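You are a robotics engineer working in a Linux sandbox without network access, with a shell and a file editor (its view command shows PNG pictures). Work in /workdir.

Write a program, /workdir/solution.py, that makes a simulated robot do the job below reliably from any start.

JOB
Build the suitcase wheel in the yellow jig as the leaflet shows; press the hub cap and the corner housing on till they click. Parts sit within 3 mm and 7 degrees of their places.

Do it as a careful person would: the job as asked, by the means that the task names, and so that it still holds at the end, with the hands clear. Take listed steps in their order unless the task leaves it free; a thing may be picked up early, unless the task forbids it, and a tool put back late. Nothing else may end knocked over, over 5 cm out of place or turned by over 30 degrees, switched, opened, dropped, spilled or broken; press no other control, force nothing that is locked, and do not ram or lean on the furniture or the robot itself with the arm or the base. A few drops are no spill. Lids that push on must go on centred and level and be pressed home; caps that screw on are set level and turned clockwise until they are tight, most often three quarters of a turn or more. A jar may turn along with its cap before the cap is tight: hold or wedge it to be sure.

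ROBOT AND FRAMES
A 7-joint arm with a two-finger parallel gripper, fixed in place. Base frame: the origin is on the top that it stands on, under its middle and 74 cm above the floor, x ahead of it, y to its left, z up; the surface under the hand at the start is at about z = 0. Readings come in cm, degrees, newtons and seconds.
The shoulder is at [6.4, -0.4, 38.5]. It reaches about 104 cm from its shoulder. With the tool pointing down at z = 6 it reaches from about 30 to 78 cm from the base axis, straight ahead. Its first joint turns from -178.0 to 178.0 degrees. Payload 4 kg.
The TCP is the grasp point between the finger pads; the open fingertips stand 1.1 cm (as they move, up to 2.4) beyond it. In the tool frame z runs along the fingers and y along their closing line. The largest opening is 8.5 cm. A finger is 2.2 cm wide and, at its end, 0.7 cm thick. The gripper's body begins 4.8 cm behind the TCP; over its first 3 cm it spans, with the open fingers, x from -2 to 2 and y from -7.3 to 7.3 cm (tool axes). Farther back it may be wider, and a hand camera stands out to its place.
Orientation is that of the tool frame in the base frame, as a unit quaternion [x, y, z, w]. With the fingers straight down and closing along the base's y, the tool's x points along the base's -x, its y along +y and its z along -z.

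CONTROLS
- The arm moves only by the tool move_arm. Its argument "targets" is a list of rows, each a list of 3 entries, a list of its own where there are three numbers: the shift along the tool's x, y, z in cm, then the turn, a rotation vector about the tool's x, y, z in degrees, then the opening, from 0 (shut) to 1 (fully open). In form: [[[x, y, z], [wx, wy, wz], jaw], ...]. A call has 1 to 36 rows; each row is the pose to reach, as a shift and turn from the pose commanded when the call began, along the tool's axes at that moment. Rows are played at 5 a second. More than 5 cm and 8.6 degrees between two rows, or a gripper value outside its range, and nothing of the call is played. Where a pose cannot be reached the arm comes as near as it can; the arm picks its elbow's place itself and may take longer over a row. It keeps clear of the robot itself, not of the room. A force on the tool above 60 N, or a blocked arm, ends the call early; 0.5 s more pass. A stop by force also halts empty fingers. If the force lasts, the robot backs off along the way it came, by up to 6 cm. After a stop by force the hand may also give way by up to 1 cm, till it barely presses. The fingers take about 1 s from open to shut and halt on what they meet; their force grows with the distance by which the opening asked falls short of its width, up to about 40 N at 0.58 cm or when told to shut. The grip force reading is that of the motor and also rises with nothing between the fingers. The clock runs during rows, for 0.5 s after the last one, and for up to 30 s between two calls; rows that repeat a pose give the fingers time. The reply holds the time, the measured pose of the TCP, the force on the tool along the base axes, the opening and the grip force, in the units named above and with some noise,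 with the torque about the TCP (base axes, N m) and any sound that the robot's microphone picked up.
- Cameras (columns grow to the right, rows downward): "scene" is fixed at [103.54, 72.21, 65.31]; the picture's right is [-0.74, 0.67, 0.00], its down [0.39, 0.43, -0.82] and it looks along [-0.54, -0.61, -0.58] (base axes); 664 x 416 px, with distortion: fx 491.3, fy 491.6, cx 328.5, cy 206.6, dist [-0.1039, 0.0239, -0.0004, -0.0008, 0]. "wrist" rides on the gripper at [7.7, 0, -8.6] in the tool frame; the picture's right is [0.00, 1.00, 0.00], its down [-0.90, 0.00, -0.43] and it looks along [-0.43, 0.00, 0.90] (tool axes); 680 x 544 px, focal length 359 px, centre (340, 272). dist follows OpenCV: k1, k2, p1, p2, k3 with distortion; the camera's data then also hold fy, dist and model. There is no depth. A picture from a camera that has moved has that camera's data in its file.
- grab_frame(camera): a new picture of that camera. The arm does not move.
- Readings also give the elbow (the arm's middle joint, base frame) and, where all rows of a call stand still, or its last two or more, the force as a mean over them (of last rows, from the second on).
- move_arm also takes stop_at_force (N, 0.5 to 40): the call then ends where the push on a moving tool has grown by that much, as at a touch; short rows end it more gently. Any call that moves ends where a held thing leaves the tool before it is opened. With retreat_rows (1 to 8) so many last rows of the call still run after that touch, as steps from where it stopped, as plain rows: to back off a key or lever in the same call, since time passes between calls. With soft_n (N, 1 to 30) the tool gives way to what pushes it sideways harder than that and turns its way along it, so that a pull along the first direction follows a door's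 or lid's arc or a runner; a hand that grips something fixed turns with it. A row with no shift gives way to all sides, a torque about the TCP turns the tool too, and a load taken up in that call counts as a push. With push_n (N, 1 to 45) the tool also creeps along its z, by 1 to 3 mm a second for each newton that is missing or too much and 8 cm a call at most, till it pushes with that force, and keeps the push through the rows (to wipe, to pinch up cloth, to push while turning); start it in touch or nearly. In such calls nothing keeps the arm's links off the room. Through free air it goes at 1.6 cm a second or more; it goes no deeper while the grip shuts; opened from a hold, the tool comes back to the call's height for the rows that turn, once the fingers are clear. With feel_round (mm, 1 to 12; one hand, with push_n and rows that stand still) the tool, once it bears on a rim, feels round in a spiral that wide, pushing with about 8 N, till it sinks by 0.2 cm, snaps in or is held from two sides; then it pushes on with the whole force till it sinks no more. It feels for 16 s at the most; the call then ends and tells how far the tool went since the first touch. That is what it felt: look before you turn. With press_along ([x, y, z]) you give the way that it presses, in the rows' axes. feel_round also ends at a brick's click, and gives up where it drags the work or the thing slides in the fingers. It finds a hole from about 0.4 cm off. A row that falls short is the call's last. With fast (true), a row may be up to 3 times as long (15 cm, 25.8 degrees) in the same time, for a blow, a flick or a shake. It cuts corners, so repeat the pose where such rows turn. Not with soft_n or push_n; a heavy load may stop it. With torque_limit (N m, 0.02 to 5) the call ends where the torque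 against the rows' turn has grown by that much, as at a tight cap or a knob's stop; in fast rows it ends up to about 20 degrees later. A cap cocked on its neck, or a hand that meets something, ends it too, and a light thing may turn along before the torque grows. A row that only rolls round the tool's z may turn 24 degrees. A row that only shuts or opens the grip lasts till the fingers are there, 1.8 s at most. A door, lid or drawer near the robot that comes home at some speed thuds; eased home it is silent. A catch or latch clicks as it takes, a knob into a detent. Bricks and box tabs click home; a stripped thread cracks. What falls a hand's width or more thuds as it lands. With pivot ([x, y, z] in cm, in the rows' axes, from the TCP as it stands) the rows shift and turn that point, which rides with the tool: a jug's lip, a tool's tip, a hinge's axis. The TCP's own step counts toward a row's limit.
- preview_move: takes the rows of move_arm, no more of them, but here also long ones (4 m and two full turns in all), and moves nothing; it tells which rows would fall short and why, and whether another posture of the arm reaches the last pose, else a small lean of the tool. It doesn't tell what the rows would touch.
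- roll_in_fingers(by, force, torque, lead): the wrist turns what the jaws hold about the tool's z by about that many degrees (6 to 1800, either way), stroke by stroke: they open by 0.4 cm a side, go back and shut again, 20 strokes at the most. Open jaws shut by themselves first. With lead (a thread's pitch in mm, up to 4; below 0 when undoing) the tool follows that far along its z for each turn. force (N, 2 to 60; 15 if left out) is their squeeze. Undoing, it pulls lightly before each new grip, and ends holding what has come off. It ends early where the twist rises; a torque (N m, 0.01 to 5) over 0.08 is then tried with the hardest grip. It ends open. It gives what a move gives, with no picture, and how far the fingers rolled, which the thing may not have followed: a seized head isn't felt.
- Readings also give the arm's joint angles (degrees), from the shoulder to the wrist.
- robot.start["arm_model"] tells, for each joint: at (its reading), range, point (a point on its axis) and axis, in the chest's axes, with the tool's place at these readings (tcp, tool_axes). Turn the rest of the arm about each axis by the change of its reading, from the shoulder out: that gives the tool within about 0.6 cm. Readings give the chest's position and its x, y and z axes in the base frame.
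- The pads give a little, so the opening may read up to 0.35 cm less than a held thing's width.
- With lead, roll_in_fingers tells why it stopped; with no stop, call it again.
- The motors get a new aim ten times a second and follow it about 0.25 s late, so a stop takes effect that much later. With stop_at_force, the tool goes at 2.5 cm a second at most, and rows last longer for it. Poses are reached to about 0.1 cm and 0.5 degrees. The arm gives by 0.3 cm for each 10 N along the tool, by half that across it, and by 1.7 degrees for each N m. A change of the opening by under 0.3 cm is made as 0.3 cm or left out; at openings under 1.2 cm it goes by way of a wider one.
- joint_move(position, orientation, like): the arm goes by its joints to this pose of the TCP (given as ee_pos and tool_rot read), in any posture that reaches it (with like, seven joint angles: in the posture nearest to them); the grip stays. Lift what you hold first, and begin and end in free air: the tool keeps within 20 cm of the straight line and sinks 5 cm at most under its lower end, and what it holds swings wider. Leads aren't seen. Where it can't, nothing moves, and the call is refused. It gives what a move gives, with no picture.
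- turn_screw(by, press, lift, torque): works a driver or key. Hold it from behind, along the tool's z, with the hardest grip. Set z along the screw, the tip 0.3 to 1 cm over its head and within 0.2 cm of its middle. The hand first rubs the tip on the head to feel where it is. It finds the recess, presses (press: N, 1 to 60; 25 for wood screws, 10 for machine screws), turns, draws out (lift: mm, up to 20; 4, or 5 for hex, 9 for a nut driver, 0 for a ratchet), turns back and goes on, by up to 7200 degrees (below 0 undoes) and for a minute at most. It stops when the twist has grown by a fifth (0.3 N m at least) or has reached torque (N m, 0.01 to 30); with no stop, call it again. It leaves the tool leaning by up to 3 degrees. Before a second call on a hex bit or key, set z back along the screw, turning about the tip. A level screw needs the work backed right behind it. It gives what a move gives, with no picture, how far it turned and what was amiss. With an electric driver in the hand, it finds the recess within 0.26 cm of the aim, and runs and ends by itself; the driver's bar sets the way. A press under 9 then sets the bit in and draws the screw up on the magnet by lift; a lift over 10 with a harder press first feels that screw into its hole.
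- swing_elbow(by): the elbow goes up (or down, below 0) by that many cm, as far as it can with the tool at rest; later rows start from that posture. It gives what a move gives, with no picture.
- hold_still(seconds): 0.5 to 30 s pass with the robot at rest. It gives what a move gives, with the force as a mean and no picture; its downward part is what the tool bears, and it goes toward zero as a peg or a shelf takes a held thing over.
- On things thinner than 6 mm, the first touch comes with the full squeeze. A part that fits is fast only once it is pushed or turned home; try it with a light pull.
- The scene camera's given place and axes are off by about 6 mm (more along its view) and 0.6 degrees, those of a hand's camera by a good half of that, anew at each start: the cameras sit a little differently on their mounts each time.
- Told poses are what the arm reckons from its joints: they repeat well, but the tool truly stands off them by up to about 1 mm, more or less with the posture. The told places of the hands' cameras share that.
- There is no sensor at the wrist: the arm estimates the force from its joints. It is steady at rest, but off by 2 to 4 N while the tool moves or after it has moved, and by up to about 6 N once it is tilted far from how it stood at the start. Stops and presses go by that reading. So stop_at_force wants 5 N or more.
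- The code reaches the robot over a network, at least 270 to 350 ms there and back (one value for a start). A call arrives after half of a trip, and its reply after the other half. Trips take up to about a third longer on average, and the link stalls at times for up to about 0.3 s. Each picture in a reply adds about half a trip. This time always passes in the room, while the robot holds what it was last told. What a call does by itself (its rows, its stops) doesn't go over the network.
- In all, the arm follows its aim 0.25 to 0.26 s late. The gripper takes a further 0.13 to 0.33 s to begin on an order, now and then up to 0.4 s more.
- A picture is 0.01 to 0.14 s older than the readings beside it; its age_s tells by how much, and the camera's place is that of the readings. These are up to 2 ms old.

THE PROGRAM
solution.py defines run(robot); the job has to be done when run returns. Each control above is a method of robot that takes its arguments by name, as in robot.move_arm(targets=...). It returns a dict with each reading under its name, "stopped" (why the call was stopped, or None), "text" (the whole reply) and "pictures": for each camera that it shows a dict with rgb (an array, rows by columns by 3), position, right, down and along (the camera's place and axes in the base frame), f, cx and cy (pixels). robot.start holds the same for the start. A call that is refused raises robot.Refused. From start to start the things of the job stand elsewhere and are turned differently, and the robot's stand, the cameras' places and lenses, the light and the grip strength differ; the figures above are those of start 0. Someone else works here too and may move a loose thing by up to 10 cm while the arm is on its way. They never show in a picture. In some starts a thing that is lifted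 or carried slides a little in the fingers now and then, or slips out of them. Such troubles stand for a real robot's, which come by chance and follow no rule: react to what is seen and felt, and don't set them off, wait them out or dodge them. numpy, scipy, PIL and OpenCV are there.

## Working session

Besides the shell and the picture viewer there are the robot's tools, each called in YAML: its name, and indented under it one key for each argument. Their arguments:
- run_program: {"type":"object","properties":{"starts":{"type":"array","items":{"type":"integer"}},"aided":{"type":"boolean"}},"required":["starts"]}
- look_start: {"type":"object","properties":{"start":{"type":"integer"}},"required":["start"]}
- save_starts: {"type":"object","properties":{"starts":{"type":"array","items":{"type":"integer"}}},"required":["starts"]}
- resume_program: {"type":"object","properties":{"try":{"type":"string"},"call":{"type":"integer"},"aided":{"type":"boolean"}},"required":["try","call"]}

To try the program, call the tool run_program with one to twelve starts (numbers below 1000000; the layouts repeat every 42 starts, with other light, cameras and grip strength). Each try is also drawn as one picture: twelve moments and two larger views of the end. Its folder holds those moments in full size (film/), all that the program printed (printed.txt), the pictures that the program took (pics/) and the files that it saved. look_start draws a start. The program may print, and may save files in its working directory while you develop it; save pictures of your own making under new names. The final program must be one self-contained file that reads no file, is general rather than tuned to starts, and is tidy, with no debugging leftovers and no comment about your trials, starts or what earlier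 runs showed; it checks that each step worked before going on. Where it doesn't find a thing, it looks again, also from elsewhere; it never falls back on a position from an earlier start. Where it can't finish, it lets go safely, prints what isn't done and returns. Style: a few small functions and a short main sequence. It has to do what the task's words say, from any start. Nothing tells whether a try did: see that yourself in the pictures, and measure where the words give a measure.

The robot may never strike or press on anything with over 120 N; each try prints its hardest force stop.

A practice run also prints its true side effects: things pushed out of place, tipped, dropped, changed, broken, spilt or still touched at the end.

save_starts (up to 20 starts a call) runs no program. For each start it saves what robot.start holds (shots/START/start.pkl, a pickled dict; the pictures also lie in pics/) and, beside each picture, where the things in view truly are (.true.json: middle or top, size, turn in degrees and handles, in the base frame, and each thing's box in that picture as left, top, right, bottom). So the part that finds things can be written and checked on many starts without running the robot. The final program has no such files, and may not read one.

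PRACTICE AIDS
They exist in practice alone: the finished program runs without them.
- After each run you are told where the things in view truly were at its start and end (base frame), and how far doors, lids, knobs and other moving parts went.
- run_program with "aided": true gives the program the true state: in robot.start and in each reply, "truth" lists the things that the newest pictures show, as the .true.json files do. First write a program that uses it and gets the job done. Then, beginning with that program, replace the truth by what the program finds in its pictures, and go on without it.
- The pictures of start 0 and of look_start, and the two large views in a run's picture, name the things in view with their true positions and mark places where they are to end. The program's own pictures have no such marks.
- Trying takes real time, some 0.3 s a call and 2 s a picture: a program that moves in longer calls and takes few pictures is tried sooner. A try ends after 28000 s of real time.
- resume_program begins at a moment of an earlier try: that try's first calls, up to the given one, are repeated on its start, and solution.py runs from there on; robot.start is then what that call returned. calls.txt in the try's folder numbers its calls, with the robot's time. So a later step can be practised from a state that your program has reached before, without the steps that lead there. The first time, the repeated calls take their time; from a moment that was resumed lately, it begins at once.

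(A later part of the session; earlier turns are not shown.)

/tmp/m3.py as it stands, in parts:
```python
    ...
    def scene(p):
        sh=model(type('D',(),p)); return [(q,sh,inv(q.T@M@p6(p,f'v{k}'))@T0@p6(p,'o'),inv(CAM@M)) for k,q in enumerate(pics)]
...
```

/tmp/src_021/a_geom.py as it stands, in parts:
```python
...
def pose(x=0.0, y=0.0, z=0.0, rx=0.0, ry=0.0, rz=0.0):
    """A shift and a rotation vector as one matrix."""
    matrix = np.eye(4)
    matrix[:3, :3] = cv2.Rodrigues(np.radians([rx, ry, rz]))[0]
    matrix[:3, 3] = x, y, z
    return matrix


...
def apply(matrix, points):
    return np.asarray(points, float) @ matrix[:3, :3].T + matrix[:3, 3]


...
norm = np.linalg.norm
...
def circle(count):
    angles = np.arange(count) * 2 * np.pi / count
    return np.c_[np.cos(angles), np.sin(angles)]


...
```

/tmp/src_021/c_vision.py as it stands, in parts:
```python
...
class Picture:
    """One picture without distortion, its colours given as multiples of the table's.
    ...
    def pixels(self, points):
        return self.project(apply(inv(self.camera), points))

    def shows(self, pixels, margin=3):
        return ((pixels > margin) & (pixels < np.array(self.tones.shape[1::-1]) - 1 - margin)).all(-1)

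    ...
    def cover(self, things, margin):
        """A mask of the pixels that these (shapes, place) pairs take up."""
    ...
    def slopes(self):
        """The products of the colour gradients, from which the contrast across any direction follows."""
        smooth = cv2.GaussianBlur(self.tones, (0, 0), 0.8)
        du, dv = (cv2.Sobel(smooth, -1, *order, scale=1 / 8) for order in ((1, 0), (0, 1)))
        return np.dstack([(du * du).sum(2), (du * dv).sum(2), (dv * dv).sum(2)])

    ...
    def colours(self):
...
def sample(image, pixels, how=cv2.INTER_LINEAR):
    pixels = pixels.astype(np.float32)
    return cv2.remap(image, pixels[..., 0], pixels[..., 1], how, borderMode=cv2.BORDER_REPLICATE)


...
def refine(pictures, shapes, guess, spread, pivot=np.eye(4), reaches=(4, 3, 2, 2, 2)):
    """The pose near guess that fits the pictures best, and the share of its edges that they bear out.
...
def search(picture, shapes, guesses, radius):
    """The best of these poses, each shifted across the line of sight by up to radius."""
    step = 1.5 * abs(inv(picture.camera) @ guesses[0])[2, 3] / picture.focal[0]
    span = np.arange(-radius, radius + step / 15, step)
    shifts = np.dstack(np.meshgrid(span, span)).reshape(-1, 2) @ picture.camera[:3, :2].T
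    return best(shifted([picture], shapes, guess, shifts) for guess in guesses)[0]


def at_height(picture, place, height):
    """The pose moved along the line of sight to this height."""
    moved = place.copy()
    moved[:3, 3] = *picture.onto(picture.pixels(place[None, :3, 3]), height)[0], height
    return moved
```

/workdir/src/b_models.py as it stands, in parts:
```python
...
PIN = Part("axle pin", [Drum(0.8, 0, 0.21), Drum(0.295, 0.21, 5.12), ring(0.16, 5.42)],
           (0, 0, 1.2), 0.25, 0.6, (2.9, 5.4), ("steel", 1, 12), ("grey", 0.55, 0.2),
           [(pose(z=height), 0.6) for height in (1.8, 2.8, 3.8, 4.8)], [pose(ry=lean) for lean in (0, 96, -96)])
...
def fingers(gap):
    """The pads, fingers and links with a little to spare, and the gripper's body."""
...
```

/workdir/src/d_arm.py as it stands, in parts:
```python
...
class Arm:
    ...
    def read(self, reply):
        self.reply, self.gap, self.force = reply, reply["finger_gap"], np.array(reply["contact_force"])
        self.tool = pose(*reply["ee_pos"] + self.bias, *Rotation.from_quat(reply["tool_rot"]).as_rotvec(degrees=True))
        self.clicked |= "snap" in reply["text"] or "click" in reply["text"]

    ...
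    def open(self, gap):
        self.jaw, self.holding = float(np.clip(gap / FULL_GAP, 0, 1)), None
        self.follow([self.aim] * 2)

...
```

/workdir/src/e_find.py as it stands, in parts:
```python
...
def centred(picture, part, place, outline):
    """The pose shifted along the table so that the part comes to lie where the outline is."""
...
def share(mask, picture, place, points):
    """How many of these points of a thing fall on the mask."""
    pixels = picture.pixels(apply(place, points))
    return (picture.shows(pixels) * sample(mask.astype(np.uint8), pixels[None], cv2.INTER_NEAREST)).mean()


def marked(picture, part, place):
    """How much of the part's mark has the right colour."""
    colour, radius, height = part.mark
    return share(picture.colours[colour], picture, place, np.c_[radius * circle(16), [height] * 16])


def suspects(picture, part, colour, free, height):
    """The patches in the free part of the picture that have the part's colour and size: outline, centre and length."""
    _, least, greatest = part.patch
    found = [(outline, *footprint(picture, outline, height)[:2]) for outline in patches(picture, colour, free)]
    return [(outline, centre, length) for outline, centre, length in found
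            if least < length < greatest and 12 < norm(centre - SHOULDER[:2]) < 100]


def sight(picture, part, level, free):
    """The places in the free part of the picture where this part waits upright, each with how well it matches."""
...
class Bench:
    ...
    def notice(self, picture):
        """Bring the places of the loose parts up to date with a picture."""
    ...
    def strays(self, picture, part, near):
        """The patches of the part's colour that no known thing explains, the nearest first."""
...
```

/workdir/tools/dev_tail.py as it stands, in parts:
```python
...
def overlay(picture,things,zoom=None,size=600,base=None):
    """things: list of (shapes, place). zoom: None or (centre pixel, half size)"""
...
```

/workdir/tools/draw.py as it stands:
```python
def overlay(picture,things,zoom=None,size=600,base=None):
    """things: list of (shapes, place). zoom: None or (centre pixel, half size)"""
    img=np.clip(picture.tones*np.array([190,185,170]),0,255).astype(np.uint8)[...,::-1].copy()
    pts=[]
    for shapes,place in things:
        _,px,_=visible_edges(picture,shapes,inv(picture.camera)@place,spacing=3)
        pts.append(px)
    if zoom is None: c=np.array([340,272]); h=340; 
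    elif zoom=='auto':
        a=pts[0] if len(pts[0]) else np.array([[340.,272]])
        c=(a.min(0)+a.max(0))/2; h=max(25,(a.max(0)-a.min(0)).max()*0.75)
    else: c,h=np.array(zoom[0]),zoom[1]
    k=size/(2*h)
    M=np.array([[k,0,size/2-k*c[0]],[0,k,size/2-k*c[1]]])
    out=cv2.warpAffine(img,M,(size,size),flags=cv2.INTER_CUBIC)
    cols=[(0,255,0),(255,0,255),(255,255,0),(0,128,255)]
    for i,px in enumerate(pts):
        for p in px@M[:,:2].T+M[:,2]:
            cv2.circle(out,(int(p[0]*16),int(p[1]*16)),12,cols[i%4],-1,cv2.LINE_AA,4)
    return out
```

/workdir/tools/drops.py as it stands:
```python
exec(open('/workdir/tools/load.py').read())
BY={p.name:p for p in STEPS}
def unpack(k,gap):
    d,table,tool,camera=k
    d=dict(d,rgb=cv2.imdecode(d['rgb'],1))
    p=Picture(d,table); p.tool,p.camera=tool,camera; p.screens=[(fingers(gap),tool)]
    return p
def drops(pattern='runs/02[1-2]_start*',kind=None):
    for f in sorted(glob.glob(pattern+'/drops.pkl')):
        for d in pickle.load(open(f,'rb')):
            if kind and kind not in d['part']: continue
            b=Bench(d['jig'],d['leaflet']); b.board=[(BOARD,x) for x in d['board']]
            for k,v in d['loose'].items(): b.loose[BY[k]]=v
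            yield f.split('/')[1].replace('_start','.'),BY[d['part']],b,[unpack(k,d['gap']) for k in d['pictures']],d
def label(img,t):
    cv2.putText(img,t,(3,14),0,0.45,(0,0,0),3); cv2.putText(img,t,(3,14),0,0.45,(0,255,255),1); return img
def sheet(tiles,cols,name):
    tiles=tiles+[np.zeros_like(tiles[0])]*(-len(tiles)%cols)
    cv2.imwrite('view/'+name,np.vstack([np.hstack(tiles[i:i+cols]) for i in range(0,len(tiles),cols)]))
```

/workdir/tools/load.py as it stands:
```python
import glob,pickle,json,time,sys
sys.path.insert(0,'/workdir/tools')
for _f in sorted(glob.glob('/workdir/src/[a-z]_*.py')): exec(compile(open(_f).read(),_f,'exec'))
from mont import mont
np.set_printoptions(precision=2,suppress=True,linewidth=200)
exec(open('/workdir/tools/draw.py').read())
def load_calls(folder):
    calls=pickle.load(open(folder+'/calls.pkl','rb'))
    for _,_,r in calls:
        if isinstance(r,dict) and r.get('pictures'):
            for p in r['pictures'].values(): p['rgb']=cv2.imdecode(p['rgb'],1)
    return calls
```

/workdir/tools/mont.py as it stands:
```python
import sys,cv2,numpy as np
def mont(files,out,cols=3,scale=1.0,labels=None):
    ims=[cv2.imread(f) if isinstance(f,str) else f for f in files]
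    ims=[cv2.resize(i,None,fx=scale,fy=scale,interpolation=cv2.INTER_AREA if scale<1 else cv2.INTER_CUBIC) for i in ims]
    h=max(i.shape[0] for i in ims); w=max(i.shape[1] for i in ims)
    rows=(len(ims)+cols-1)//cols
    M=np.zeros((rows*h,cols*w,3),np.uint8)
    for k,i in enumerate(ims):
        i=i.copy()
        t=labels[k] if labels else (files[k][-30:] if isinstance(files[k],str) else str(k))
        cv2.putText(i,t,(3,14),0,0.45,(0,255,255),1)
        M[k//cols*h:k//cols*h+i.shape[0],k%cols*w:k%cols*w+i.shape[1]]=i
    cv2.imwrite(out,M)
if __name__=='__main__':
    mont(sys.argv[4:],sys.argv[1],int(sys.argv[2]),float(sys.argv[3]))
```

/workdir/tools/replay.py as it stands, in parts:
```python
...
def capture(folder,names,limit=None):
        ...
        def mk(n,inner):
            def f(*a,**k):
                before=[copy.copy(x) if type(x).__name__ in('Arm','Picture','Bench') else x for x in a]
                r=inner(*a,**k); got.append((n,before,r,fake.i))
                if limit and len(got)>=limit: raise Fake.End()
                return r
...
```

```bash
cd /workdir; f(){ grep -A$3 "^TURN" runs/022_start$1/log.txt | sed -E 's/ +/ /g; s/stops so far.*//; s/el=[0-9]+ q7=-?[0-9]+//' | cut -c1-150 | sed -n "$2p"; }; echo 21; f 21 1,9 8;  echo 19; f 19 1,20 10; echo 2; f 2 1,10 9; echo 10; f 10 12,22 9; echo 1; grep -B4 "SET DOWN axle pin \[ 0.02" runs/022_start1/log.txt | cut -c1-200
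```

```text
21
TURN axle pin at [50.03 10.36 2.12] lean 96 polar [46. 18. 4. 0. 10. 84.] -> lean 96 slope 1 tip in part [0.07 0.01 3.41]
#88 move n=2 t=251.5 p=[45.45, 15.05, 33.42] F=[-1.5, -1.2, 2.0] gap=1.95  err=[1, 4, -2] 0.3
#89 move n=21 t=256.5 p=[49.5, 13.77, 11.11] F=[-1.1, -0.3, -0.8] gap=1.95  err=[-3, -4, -4] 0.4
#90 move n=14 t=260.2 p=[49.53, 13.78, 4.75] F=[-0.8, -0.1, 1.3] gap=1.95  {'stop_at_force': 8} err=[0, -3, 0] 0.4
#91 move n=10 t=263.1 p=[49.52, 13.85, 4.08] F=[-1.2, -2.6, 2.4] gap=1.95  {'stop_at_force': 6} stopped in row 10: touch err=[-1, 4, 33] 0.2
TOUCH tilt 10 [-0.01 0.04 -0.07] [-1.2 -2.6 2.4]
#92 move n=2 t=264.3 p=[49.57, 13.76, 4.16] F=[-2.2, -1.3, 0.2] gap=1.95  err=[4, -5, -2] 0.2
#93 move n=2 t=266.1 p=[49.64, 13.76, 4.3] F=[0.8, -0.6, 1.9] gap=0.0  err=[10, -4, 13] 0.4
TROUBLE axle pin the fingers missed it
19
TURN axle pin at [37.07 23.1 0.84] lean 97 polar [42. 38. 3. -7. 37. 27.] -> lean 0 slope 60 tip in part [-0.16 -0.03 2.2 ]
#29 move n=2 t=69.5 p=[46.07, 13.81, 33.42] F=[-1.4, -3.0, -3.1] gap=2.03  err=[-5, -1, 1] 0.3
#30 move n=19 t=74.2 p=[39.29, 26.36, 9.64] F=[-1.1, -1.1, -2.4] gap=2.03  err=[7, -1, -4] 0.1
#31 move n=14 t=77.9 p=[39.26, 26.41, 3.29] F=[-1.1, -3.7, -2.6] gap=2.03  {'stop_at_force': 8} err=[4, 4, 1] 0.8
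#32 move n=10 t=80.0 p=[39.24, 26.43, 3.02] F=[-0.7, -1.3, 0.0] gap=2.03  {'stop_at_force': 6} stopped in row 6: touch err=[2, 6, 74] 0.5
TOUCH tilt 38 [0.02 0.06 0.34] [-0.7 -1.3 0. ]
#33 move n=2 t=81.2 p=[39.25, 26.36, 3.09] F=[-1.2, -1.4, -1.5] gap=2.03  err=[3, -1, -3] 0.2
#34 move n=2 t=83.1 p=[39.35, 26.41, 3.24] F=[0.8, -1.3, 0.4] gap=0.0  err=[12, 4, 13] 0.2
TROUBLE axle pin the fingers missed it
#35 move n=2 t=84.9 p=[39.23, 26.34, 3.16] F=[0.1, -2.6, -3.1] gap=2.6  err=[-3, -4, 1] 0.3
#36 move n=5 t=86.8 p=[39.24, 26.39, 14.46] F=[-0.6, -0.2, -2.8] gap=2.6  err=[-1, 2, -3] 0.5
--
TURN axle pin at [35.58 23.98 0.84] lean 98 polar [42. 40. 3. 2. 39. 13.] -> lean 0 slope 60 tip in part [-0.13 -0.02 2.18]
#48 move n=2 t=123.5 p=[46.27, 13.98, 33.36] F=[-1.7, -2.4, -2.5] gap=2.03  err=[8, 8, -5] 0.4
#49 move n=17 t=127.8 p=[38.19, 26.71, 9.61] F=[0.2, -2.8, -4.2] gap=2.03  err=[-13, -8, 1] 0.6
#50 move n=14 t=131.5 p=[38.22, 26.71, 3.14] F=[-1.4, -2.7, -4.1] gap=2.03  {'stop_at_force': 8} err=[-10, -8, -6] 0.6
#51 move n=10 t=134.1 p=[38.25, 26.7, 2.79] F=[-0.5, -1.4, -1.4] gap=2.03  {'stop_at_force': 6} stopped in row 8: touch err=[-7, -9, 59] 0.6
TOUCH tilt 39 [-0.07 -0.09 0.19] [-0.5 -1.4 -1.4]
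#52 move n=2 t=135.3 p=[38.27, 26.84, 2.9] F=[-0.6, -2.8, -1.1] gap=2.03  err=[-5, 5, 1] 0.1
#53 move n=2 t=137.6 p=[38.27, 26.84, 2.9] F=[-0.3, -2.4, -0.8] gap=0.57  err=[-4, 4, 1] 0.0
2
TURN axle pin at [53.84 2.53 0.84] lean 97 polar [ 48. 6. 3. -2. -0. -90.] -> lean 96 slope 1 tip in part [0.42 0. 2.84]
#41 move n=2 t=116.8 p=[47.45, -7.5, 33.42] F=[1.0, 0.4, -0.4] gap=1.97  err=[-1, -2, -2] 0.1
#42 move n=22 t=122.2 p=[53.35, 5.56, 9.55] F=[1.5, 0.1, 0.3] gap=1.97  err=[-1, 4, -2] 0.3
#43 move n=14 t=125.8 p=[53.39, 5.52, 3.16] F=[-0.5, 0.4, -0.8] gap=1.97  {'stop_at_force': 8} err=[3, 0, -1] 0.3
#44 move n=10 t=128.8 p=[53.36, 5.51, 2.43] F=[0.8, -0.3, 0.6] gap=1.97  {'stop_at_force': 6} stopped in row 10: touch err=[0, -1, 26] 0.3
TOUCH tilt 2 [ 0. -0.01 -0.14] [ 0.8 -0.3 0.6]
#45 move n=2 t=130.1 p=[53.4, 5.51, 2.55] F=[0.7, -0.7, 0.1] gap=1.97  err=[4, -1, 2] 0.2
#46 move n=2 t=132.2 p=[53.39, 5.51, 2.53] F=[0.9, -0.7, 0.1] gap=0.61  err=[2, -1, -1] 0.2
#47 move n=5 t=134.0 p=[53.36, 5.54, 4.52] F=[1.6, -0.6, 1.5] gap=0.61  err=[-2, 2, -1] 0.2
#48 move n=28 t=136.8 p=[55.06, 0.02, 14.5] F=[1.1, 0.4, 0.1] gap=0.0  heard: thud | stopped in row 8: the held thing left the tool; the commanded pos
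10
TURN axle pin at [39.97 25.58 0.9 ] lean 96 polar [46. 37. 2. -1. 41. 2.] -> lean 0 slope 55 tip in part [ 0.1 -0. 2. ]
#51 move n=2 t=133.4 p=[47.26, 8.88, 33.46] F=[0.1, -0.5, 0.5] gap=2.0  err=[3, 3, 1] 0.3
#52 move n=16 t=137.4 p=[42.53, 27.8, 9.41] F=[2.0, 0.2, 1.2] gap=2.0  err=[-8, 1, -3] 0.4
#53 move n=14 t=141.0 p=[42.57, 27.82, 3.04] F=[-0.6, 0.3, -1.0] gap=2.0  {'stop_at_force': 8} err=[-4, 3, 0] 0.4
#54 move n=10 t=143.8 p=[42.61, 27.74, 2.5] F=[-0.4, 0.7, 0.7] gap=2.0  {'stop_at_force': 6} stopped in row 10: touch err=[0, -5, 46] 0.4
TOUCH tilt 41 [-0. -0.05 0.06] [-0.4 0.7 0.7]
#55 move n=2 t=144.9 p=[42.59, 27.84, 2.65] F=[-1.3, -0.4, 0.8] gap=2.0  err=[-2, 5, 5] 0.4
#56 move n=2 t=146.8 p=[42.57, 27.84, 2.63] F=[-1.1, -0.6, 0.8] gap=0.6  err=[-3, 4, 1] 0.4
#57 move n=6 t=148.8 p=[42.56, 27.79, 4.61] F=[0.1, -1.4, -1.9] gap=0.6  err=[-3, -2, -1] 0.4
#58 move n=24 t=150.8 p=[42.52, 27.78, 14.29] F=[0.2, -1.3, -0.8] gap=0.0  stopped in row 5: the held thing left the tool; the commanded pose is now t
--
1
RECOVERED axle pin
#91 move n=11 t=250.9 p=[28.06, 44.83, 7.71] F=[-2.5, -0.5, 0.9] gap=0.55 el=65 q7=-7   err=[-2, 1, 11] 0.6
#92 move n=21 t=253.7 p=[28.11, 44.85, 6.89] F=[-0.6, -1.2, -0.3] gap=0.55 el=64 q7=-7 {'stop_at_force': 6} stopped in row 9: touch err=[3, 3, 229] 0.6
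#93 move n=2 t=254.9 p=[28.1, 44.77, 7.0] F=[-0.1, -0.3, -1.0] gap=0.55 el=64 q7=-8   err=[2, -5, 3] 0.3
SET DOWN axle pin [ 0.02 -0.05  1.4 ] up [0. 0. 1.] polar [50.01 63.9   5.65 -0.08  0.32  0.  ]
```

```bash
cd /workdir; grep -m8 "notice" runs/022_start21/log.txt | cut -c1-220; grep "notice" runs/022_start0/log.txt | head -6 | cut -c1-220; cat > /tmp/c1.py <<'E'
exec(open('tools/load.py').read())
from replay import capture
import replay; replay.load_calls=load_calls
out=[]
for f,lim in (('runs/022_start21',3),):
    got,ns=capture(f,['sight'],limit=7*lim)
    for n,(picture,part,level,free),r,i in got:
        if part.name=='axle pin':
            c=picture.pixels(np.array([55.2,11.2,2.7]))
            img=ns['overlay'](picture,[],(c,60),400)
            m=cv2.warpAffine((free*255).astype(np.uint8),np.array([[400/120,0,200-400/120*c[0]],[0,400/120,200-400/120*c[1]]]),(400,400))
            img[...,0]=np.where(m>128,img[...,0],255); out.append(img); print(i,len(r))
cv2.imwrite('view/b.jpg',np.hstack(out))
E
OMP_NUM_THREADS=1 python3 /tmp/c1.py
```

```text
   notice wheel[20.5  4.6]0.78; bearing[52.4 26.6]0.70; wheel[58.3 40.9]0.79; fork[63.6 19.2]0.62
   notice housing[42.4 -1.9]0.68; wheel[20.5  4.6]0.78; bearing[73.2 26.3]0.77; bearing[52.4 26.6]0.68; wheel[58.3 41. ]0.80; fork[63.6 19.2]0.66
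   notice housing[42.6 -1.9]0.73; wheel[20.6  4.6]0.83; cap[ 37.9 -11.9]0.66; bearing[73.2 26.3]0.77; bearing[52.4 26.6]0.68; wheel[58.3 41. ]0.80; fork[63.6 19.2]0.66
   notice housing[42.6 -1.9]0.73; wheel[20.6  4.6]0.78; cap[ 37.9 -11.9]0.66; bearing[52.4 26.6]0.74; bearing[73.1 26.2]0.57; wheel[58.3 40.9]0.81; fork[63.6 19.2]0.59
   notice housing[42.6 -1.9]0.73; wheel[20.6  4.6]0.78; cap[ 37.9 -11.9]0.66; bearing[52.4 26.6]0.67; bearing[73.2 26.3]0.66; wheel[58.3 41. ]0.86; fork[63.6 19.2]0.59
   notice housing[42.6 -1.9]0.78; wheel[20.6  4.6]0.82; cap[ 37.9 -12. ]0.65; bearing[52.4 26.6]0.67; bearing[73.2 26.3]0.66; wheel[58.3 41. ]0.86; fork[63.6 19.2]0.59
   notice housing[42.5 -1.9]0.66; wheel[20.6  4.7]0.77; cap[ 38. -12.]0.70; bearing[73.2 26.2]0.71; bearing[52.5 26.6]0.67; wheel[58.3 41. ]0.86; fork[63.6 19.2]0.62
   notice housing[42.4 -1.8]0.63; wheel[20.6  4.7]0.77; cap[ 37.8 -12. ]0.67; bearing[52.5 26.6]0.67; bearing[73.2 26.3]0.65; wheel[58.2 41. ]0.72; fork[63.6 19.2]0.62
   notice housing[44.6 11.6]0.52; wheel[38.5 27.7]0.71; cap[29.8 -2.4]0.60; bearing[28.3 13.9]0.65; bearing[40.4 19.5]0.57; fork[69.3  4.3]0.60
   notice housing[44.5 11.5]0.69; wheel[38.4 27.7]0.71; cap[29.8 -2.4]0.60; bearing[28.3 13.9]0.65; bearing[40.3 19.5]0.63; wheel[72.4 29.4]0.81; fork[69.3  4.4]0.43; pin[86.2 12.1]0.48
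   notice housing[44.5 11.5]0.69; wheel[38.4 27.7]0.71; cap[29.8 -2.4]0.60; bearing[28.3 13.9]0.65; bearing[40.3 19.5]0.63; wheel[72.4 29.4]0.81; fork[69.3  4.4]0.43
   notice housing[44.5 11.6]0.66; wheel[38.5 27.8]0.36; cap[29.8 -2.4]0.60; bearing[28.3 13.9]0.65; bearing[40.4 19.5]0.59; wheel[72.4 29.4]0.75; fork[69.3  4.4]0.58
   notice housing[44.6 11.6]0.56; wheel[38.5 27.7]0.71; cap[29.7 -2.4]0.62; bearing[28.3 13.9]0.63; bearing[40.4 19.5]0.58; wheel[72.4 29.4]0.75; fork[69.3  4.4]0.61
   notice housing[44.5 11.6]0.49; wheel[38.5 27.7]0.70; cap[29.7 -2.4]0.60; bearing[28.3 13.9]0.63; bearing[40.3 19.5]0.58; wheel[72.4 29.4]0.75; fork[69.3  4.3]0.59
7 0
9 0
11 0
```

View /workdir/view/b.jpg

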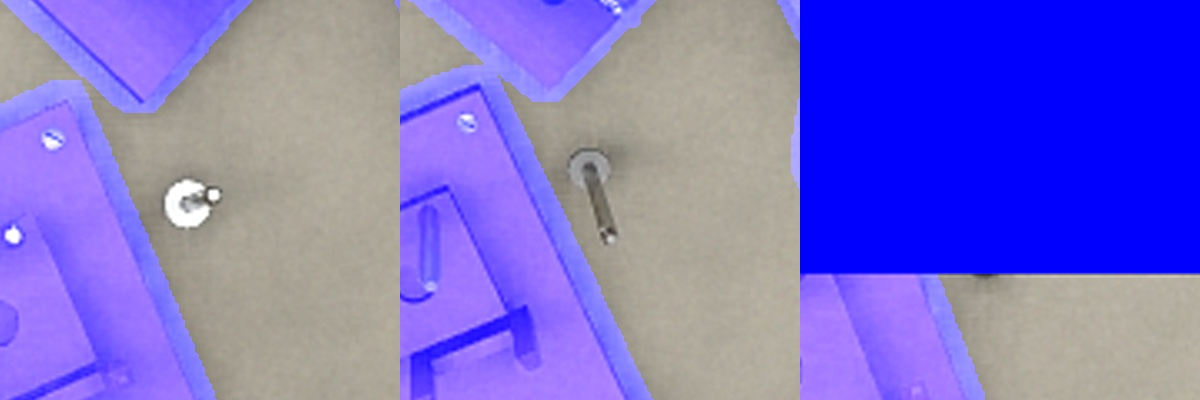

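```bash
cd /workdir; cat > /tmp/c2.py <<'E'
exec(open('tools/load.py').read())
from replay import capture
import replay; replay.load_calls=load_calls
got,ns=capture('runs/022_start21',['sight'],limit=14)
globals().update({k:v for k,v in ns.items() if not k.startswith('__')})
out=[]
for n,(picture,part,level,free),r,i in got:
    if part.name=='axle pin':
        height=level
        for outline, centre, length in suspects(picture, part, part.patch[0], free, height + part.mark[2]):
            if norm(centre-(55.2,11.2))>5: continue
            g=centred(picture, part, pose(*centre, height), outline)
            p1 = at_height(picture, search(picture, part.shapes, [g], max(0.7, length / 4)), height)
            place, match = refine([picture], part.shapes, p1, (0.3, 0.3, 0.2, 0, 0, 0))
            explained = picture.cover([(part.shapes, place)], 5)[outline[:, 1], outline[:, 0]].mean()
            print(centre,length,g[:3,3],p1[:3,3],place[:3,3],match,explained,marked(picture, part, place),share(free, picture, place, part.points))
            px=picture.pixels(apply(place,np.c_[.55*circle(4),[.2]*4])); print(sample(picture.tones,px[None])[0], picture.table)
E
OMP_NUM_THREADS=1 python3 /tmp/c2.py; grep -n '"grey"' /tmp/src_018b/c_vision.py; sed -n '/^def sight/,/^class/p' /tmp/src_018b/e_find.py
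```

```text
67:                "grey": (green > 0.88 * red) & (blue > 0.85 * red) & (blue < 1.45 * red) & (red > 0.25),
def sight(picture, part, level, free):
    """The places in the free part of the picture where this part lies, each with how well it matches."""
    colour, least, greatest = part.patch
    points, found = skeleton(part.shapes), []
    for outline in patches(picture, colour, free):
        centre, length, _, _ = footprint(picture, outline, level + part.rest + part.mark[2])
        if not least < length < greatest or not 12 < norm(centre - SHOULDER[:2]) < 100:
            continue
        guesses = [centred(picture, points, pose(*centre, level + part.rest, rz=turn), outline)
                   for turn in range(0, 360, 10 if part.grip else 360)]
        place = at_height(picture, search(picture, part.shapes, guesses, max(0.7, length / 4)), level + part.rest)
        place, match = refine([picture], part.shapes, place, (0.3, 0.3, 0.2, 0, 0, 5 * bool(part.grip)))
        explained = picture.cover([(part.shapes, place)], 5)[outline[:, 1], outline[:, 0]].mean()
        found.append((place, match * explained * marked(picture, part, place) * share(free, picture, place, points) ** 2))
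    return [pair for pair in found if pair[1] > 0.33]


def resting(part, turned, spot):
    """The part, turned like this, with its middle over the spot and its lowest point on it."""
    points = apply(turned, skeleton(part.shapes))
    return pose(*np.subtract(spot, np.r_[points[:, :2].mean(0), points[:, 2].min()])) @ turned


def accounted(picture, part, place, patch):
    """How much of the contrast in and about the part lies on the edges that it would have at this place."""
    _, pixels, _ = visible_edges(picture, part.shapes, inv(picture.camera) @ place, spacing=1.5)
    edges = np.zeros(patch.shape, np.uint8)
    edges[tuple(pixels.round().astype(int).T[::-1])] = 1
    contrast = (picture.slopes[..., 0] + picture.slopes[..., 2]) * (picture.cover([(part.shapes, place)], 2) | patch)
    return (contrast * cv2.dilate(edges, np.ones((5, 5), np.uint8))).sum() / (contrast.sum() + 1e-9)


def recognise(pictures, part, outline, level):
    """The pose, whichever way up, in which the part best explains a patch of the first picture, and how well."""
    first, points = pictures[0], skeleton(part.shapes)
    patch = cv2.fillPoly(np.zeros(first.tones.shape[:2], np.uint8), [outline], 1) > 0
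    spot, guesses = (*footprint(first, outline, level + 1)[0], level), []
    for turn in Rotation.random(2500 if part.grip else 500, random_state=0).as_rotvec(degrees=True):
        place = centred(first, points, resting(part, pose(0, 0, 0, *turn), spot), outline)
        cover = first.cover([(part.shapes, place)], 0)
        guesses.append((place, np.count_nonzero(cover & patch) / np.count_nonzero(cover | patch)))
    spread, middle = (0.5, 0.5, 0.5, 10, 10, 10 * bool(part.grip)), pose(*points.mean(0))
    fits = [refine([first], part.shapes, search(first, part.shapes, [place], 0.6), spread, middle, (7, 5, 4, 3, 2))
            for place, _ in sorted(guesses, key=lambda pair: -pair[1])[:50]]
    fits = [refine(pictures, part.shapes, place, spread, middle, (7, 5, 4, 3, 2, 2))
            for place, _ in sorted(fits, key=lambda pair: -pair[1])[:20]]
    return best((place, match * accounted(first, part, place, patch)) for place, match in fits)


class Bench:
```

```bash
cd /workdir; cat >> /tmp/c2.py <<'E'
for n,(picture,part,level,free),r,i in got:
    if part.name=='axle pin':
        c=picture.pixels(np.array([55.2,11.2,2.7])).astype(int)
        m=(picture.colours['steel']&free).astype(np.uint8)*255
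        out.append(cv2.resize(m,None,fx=.8,fy=.8,interpolation=cv2.INTER_AREA)); cv2.circle(out[-1],tuple((c*.8).astype(int).tolist()),22,160)
        print([(ce.round(),round(l,1)) for o,ce,l in suspects(picture, part, 'steel', free, level+.2)][:20])
cv2.imwrite('view/b.jpg',np.hstack(out))
E
OMP_NUM_THREADS=1 python3 /tmp/c2.py | cut -c1-600; grep -n -A3 '"steel"' /tmp/src_018b/c_vision.py;  grep -n '"steel"' runs/017_start21/solution.py; grep -m3 notice runs/017_start21/log.txt
```

```text
68:                "steel": self.slopes[..., 0] + self.slopes[..., 2] > 0.025 ** 2}
69-
70-
71-def table_colour(rgb):
185:           (0, 0, 1.2), 0.25, 0.6, (2.9, 5.4), ("steel", 1, 12), ("grey", 0.55, 0.2))
304:                "steel": self.slopes[..., 0] + self.slopes[..., 2] > 0.025 ** 2}
   notice wheel[20.5  4.6]0.79; bearing[52.3 26.6]0.67; fork[63.5 19.2]0.60; wheel[58.2 40.9]0.81
   notice wheel[20.5  4.6]0.79; bearing[52.3 26.6]0.70; bearing[73.1 26.3]0.59; fork[63.5 19.2]0.58; wheel[58.2 40.9]0.81
   notice housing[42.5 -1.9]0.81; wheel[20.5  4.6]0.81; cap[ 37.9 -12. ]0.68; bearing[52.3 26.6]0.70; bearing[73.1 26.3]0.59; fork[63.5 19.2]0.58; wheel[58.2 40.9]0.81
```

View /workdir/view/b.jpg

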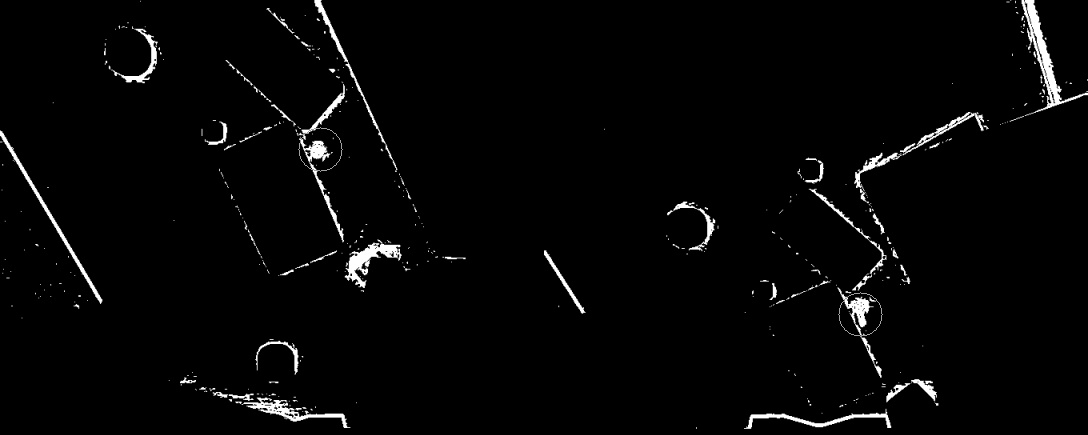

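```bash
cd /workdir; cat > /tmp/c3.py <<'E'
exec(open('tools/load.py').read())
from replay import capture
import replay; replay.load_calls=load_calls
from multiprocessing import Pool
cv2.setNumThreads(1)
def one(f):
    s=int(f.split('start')[1])
    T=json.load(open(glob.glob(f'shots/{s}/pics/*scene.true.json')[0])); T=T['things'] if isinstance(T,dict) else T
    pin=[t['centre'] for t in T if t['name']=='axle pin']
    if not pin: return []
    try: got,ns=capture(f,['sight'],limit=7*(9 if s==21 else 3))
    except Exception as e: print(f,e); return []
    out=[]
    for n,(p,part,level,free),r,i in got:
        if part.name=='axle pin' and p.shows(p.pixels(np.array([[*pin[0][:2],0],[*pin[0][:2],5.4]])),10).all() and p.camera[2,3]>28:
            out.append((f,i,pin[0],p.data,p.table,p.tool,p.camera,level,free))
    return out
with Pool(2) as pool: R=sum(pool.map(one,sorted(glob.glob('runs/018_start*')+glob.glob('runs/02[0-2]_start*')),1),[])
pickle.dump(R,open('/tmp/pins.pkl','wb')); print(len(R))
E
OMP_NUM_THREADS=1 timeout 570 python3 /tmp/c3.py
cat > /tmp/c4.py <<'E'
exec(open('tools/load.py').read())
R=pickle.load(open('/tmp/pins.pkl','rb'))
def opened(m,k): return cv2.morphologyEx(m.astype(np.uint8),cv2.MORPH_OPEN,np.ones((k,k),np.uint8))>0
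V={'old':lambda s,f:s>.025**2,'.04':lambda s,f:s>.04**2,'.05':lambda s,f:s>.05**2,'.06':lambda s,f:s>.06**2,'.08':lambda s,f:s>.08**2,'open4':lambda s,f:opened((s>.025**2)&f,4)}
res={k:[] for k in V}
for f,i,pin,data,table,tool,camera,level,free in R:
    p=Picture(data,table); p.tool,p.camera=tool,camera; p.screens=[(fingers(8.5),tool)]
    if share(free,p,pose(*pin[:2],level),PIN.points)<.8: continue
    for k,v in V.items():
        p.colours['steel']=v(p.slopes[...,0]+p.slopes[...,2],free)
        r=sight(p,PIN,level,free)
        good=[m for pl,m in r if norm(pl[:2,3]-pin[:2])<1.5]
        res[k].append((f[5:]+':%d'%i,max(good,default=0),len(r)-len(good)))
for k,v in res.items(): print(k,len(v),'missed',[n for n,m,b in v if m==0],'false',[n for n,m,b in v if b],'mean %.2f'%np.mean([m for n,m,b in v]))
E
OMP_NUM_THREADS=1 timeout 570 python3 /tmp/c4.py
```

```text
45
old 9 missed ['022_start1:20', '022_start10:20', '022_start19:20', '022_start2:20', '022_start21:7', '022_start21:9', '022_start21:13', '022_start21:17', '022_start21:19'] false [] mean 0.00
.04 9 missed ['022_start1:20', '022_start10:20', '022_start19:20', '022_start2:20'] false [] mean 0.38
.05 9 missed ['022_start1:20', '022_start10:20', '022_start19:20', '022_start2:20'] false [] mean 0.39
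.06 9 missed ['022_start1:20', '022_start10:20', '022_start19:20', '022_start2:20'] false [] mean 0.40
.08 9 missed ['022_start1:20', '022_start10:20', '022_start19:20', '022_start2:20'] false [] mean 0.40
open4 9 missed ['022_start1:20', '022_start10:20', '022_start19:20', '022_start2:20'] false [] mean 0.34
```

```bash
cd /workdir; sed -i "s/in('Arm','Picture','Bench')/in('Arm','Picture','Bench','ndarray')/" tools/replay.py; sed -i "s/and p.camera\[2,3\]>28:/and p.camera[2,3]>28 and i<(20 if s==21 else 15):/" /tmp/c3.py; OMP_NUM_THREADS=1 timeout 500 python3 /tmp/c3.py; OMP_NUM_THREADS=1 timeout 200 python3 /tmp/c4.py
```

```text
40
old 39 missed ['022_start21:7', '022_start21:9', '022_start21:13', '022_start21:17', '022_start21:19'] false [] mean 0.43
.04 39 missed [] false [] mean 0.66
.05 39 missed [] false [] mean 0.67
.06 39 missed [] false [] mean 0.67
.08 39 missed ['018_start24:7'] false [] mean 0.65
open4 39 missed ['022_start10:7'] false [] mean 0.54
```

```bash
cd /workdir; sed -i 's/> 0.025 \*\* 2/> 0.05 ** 2/' src/c_vision.py; cat > /tmp/g1.py <<'E'
exec(open('tools/drops.py').read())
tiles=[]
for n,part,b,P,d in drops(kind='pin'):
    t=np.array(d['truth']['centre']); row=n
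    for p in P[:2]:
        b.notice(p) if p is P[0] else None
        r,g,bl=cv2.GaussianBlur(p.tones,(0,0),0.8).transpose(2,0,1)
        V={'old':p.gleam>.2,'.35':p.gleam>.35,'.5':p.gleam>.5,'hue':(p.gleam>.2)&(bl>.62*r)&(bl<1.5*r),'hue.35':(p.gleam>.35)&(bl>.62*r)&(bl<1.5*r)}
        for k,v in V.items():
            p.colours['gleam']=v
            S=b.strays(p,part,t)
            ok=[(round(l,1)) for o,c,l in S if norm(c-t[:2])<2.5]
            row+=f" {k}:{ok[0] if ok else 'MISS'}/{sum(2.5<=norm(c-t[:2])<15 for o,c,l in S)}"
        row+=' ||'
        if p is P[0]:
            c=p.pixels(t); img=overlay(p,[],(c,100),260)
            m=cv2.warpAffine(np.clip(p.gleam*255,0,255).astype(np.uint8),np.array([[1.3,0,130-1.3*c[0]],[0,1.3,130-1.3*c[1]]]),(260,260))
            tiles+=[label(img,n),cv2.cvtColor(m,cv2.COLOR_GRAY2BGR)]
    print(row)
sheet(tiles,6,'b.jpg')
E
OMP_NUM_THREADS=1 timeout 500 python3 /tmp/g1.py
```

```text
021.0 old:4.5/1 .35:2.3/0 .5:MISS/3 hue:4.5/1 hue.35:2.3/0 || old:5.0/2 .35:4.9/1 .5:4.8/0 hue:5.0/2 hue.35:4.9/1 ||
021.11 old:2.3/5 .35:1.2/0 .5:MISS/0 hue:2.2/0 hue.35:1.0/0 || old:5.4/4 .35:5.2/0 .5:5.1/0 hue:5.3/0 hue.35:5.2/0 ||
021.12 old:4.9/0 .35:4.0/0 .5:MISS/0 hue:4.9/0 hue.35:4.0/0 || old:5.4/0 .35:5.3/0 .5:5.1/0 hue:5.4/0 hue.35:5.3/0 ||
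021.13 old:6.6/3 .35:5.5/0 .5:5.3/0 hue:5.2/1 hue.35:5.2/0 || old:5.6/4 .35:5.6/0 .5:5.5/0 hue:5.5/0 hue.35:5.5/0 ||
021.14 old:1.9/4 .35:1.8/0 .5:1.6/0 hue:1.8/1 hue.35:1.8/0 || old:2.7/2 .35:2.6/1 .5:1.6/1 hue:2.6/1 hue.35:2.5/1 ||
021.15 old:5.8/2 .35:5.7/1 .5:5.5/0 hue:5.8/0 hue.35:5.7/0 || old:5.8/2 .35:5.7/1 .5:5.6/0 hue:5.8/0 hue.35:5.7/0 ||
021.3 old:2.0/3 .35:1.8/0 .5:1.7/0 hue:2.0/0 hue.35:1.8/0 || old:2.7/1 .35:2.6/0 .5:2.5/0 hue:2.7/0 hue.35:2.6/0 ||
021.4 old:6.2/3 .35:6.0/0 .5:5.9/0 hue:5.7/0 hue.35:5.7/0 || old:6.1/2 .35:5.9/0 .5:5.8/0 hue:5.9/0 hue.35:5.9/0 ||
021.5 old:5.6/0 .35:5.5/0 .5:5.3/0 hue:5.6/0 hue.35:5.5/0 || old:5.0/1 .35:4.9/0 .5:4.8/0 hue:5.0/0 hue.35:4.9/0 ||
021.6 old:4.8/0 .35:4.4/0 .5:1.3/0 hue:4.8/0 hue.35:4.4/0 || old:5.1/0 .35:4.9/0 .5:4.7/0 hue:5.1/0 hue.35:4.9/0 ||
021.8 old:5.1/6 .35:4.9/1 .5:4.3/0 hue:5.1/3 hue.35:4.9/1 || old:5.4/2 .35:5.3/2 .5:5.2/1 hue:5.4/2 hue.35:5.3/1 ||
021.9 old:2.8/6 .35:2.6/0 .5:2.5/0 hue:2.8/0 hue.35:2.6/0 || old:3.2/7 .35:3.2/0 .5:3.1/0 hue:3.2/0 hue.35:3.2/0 ||
```

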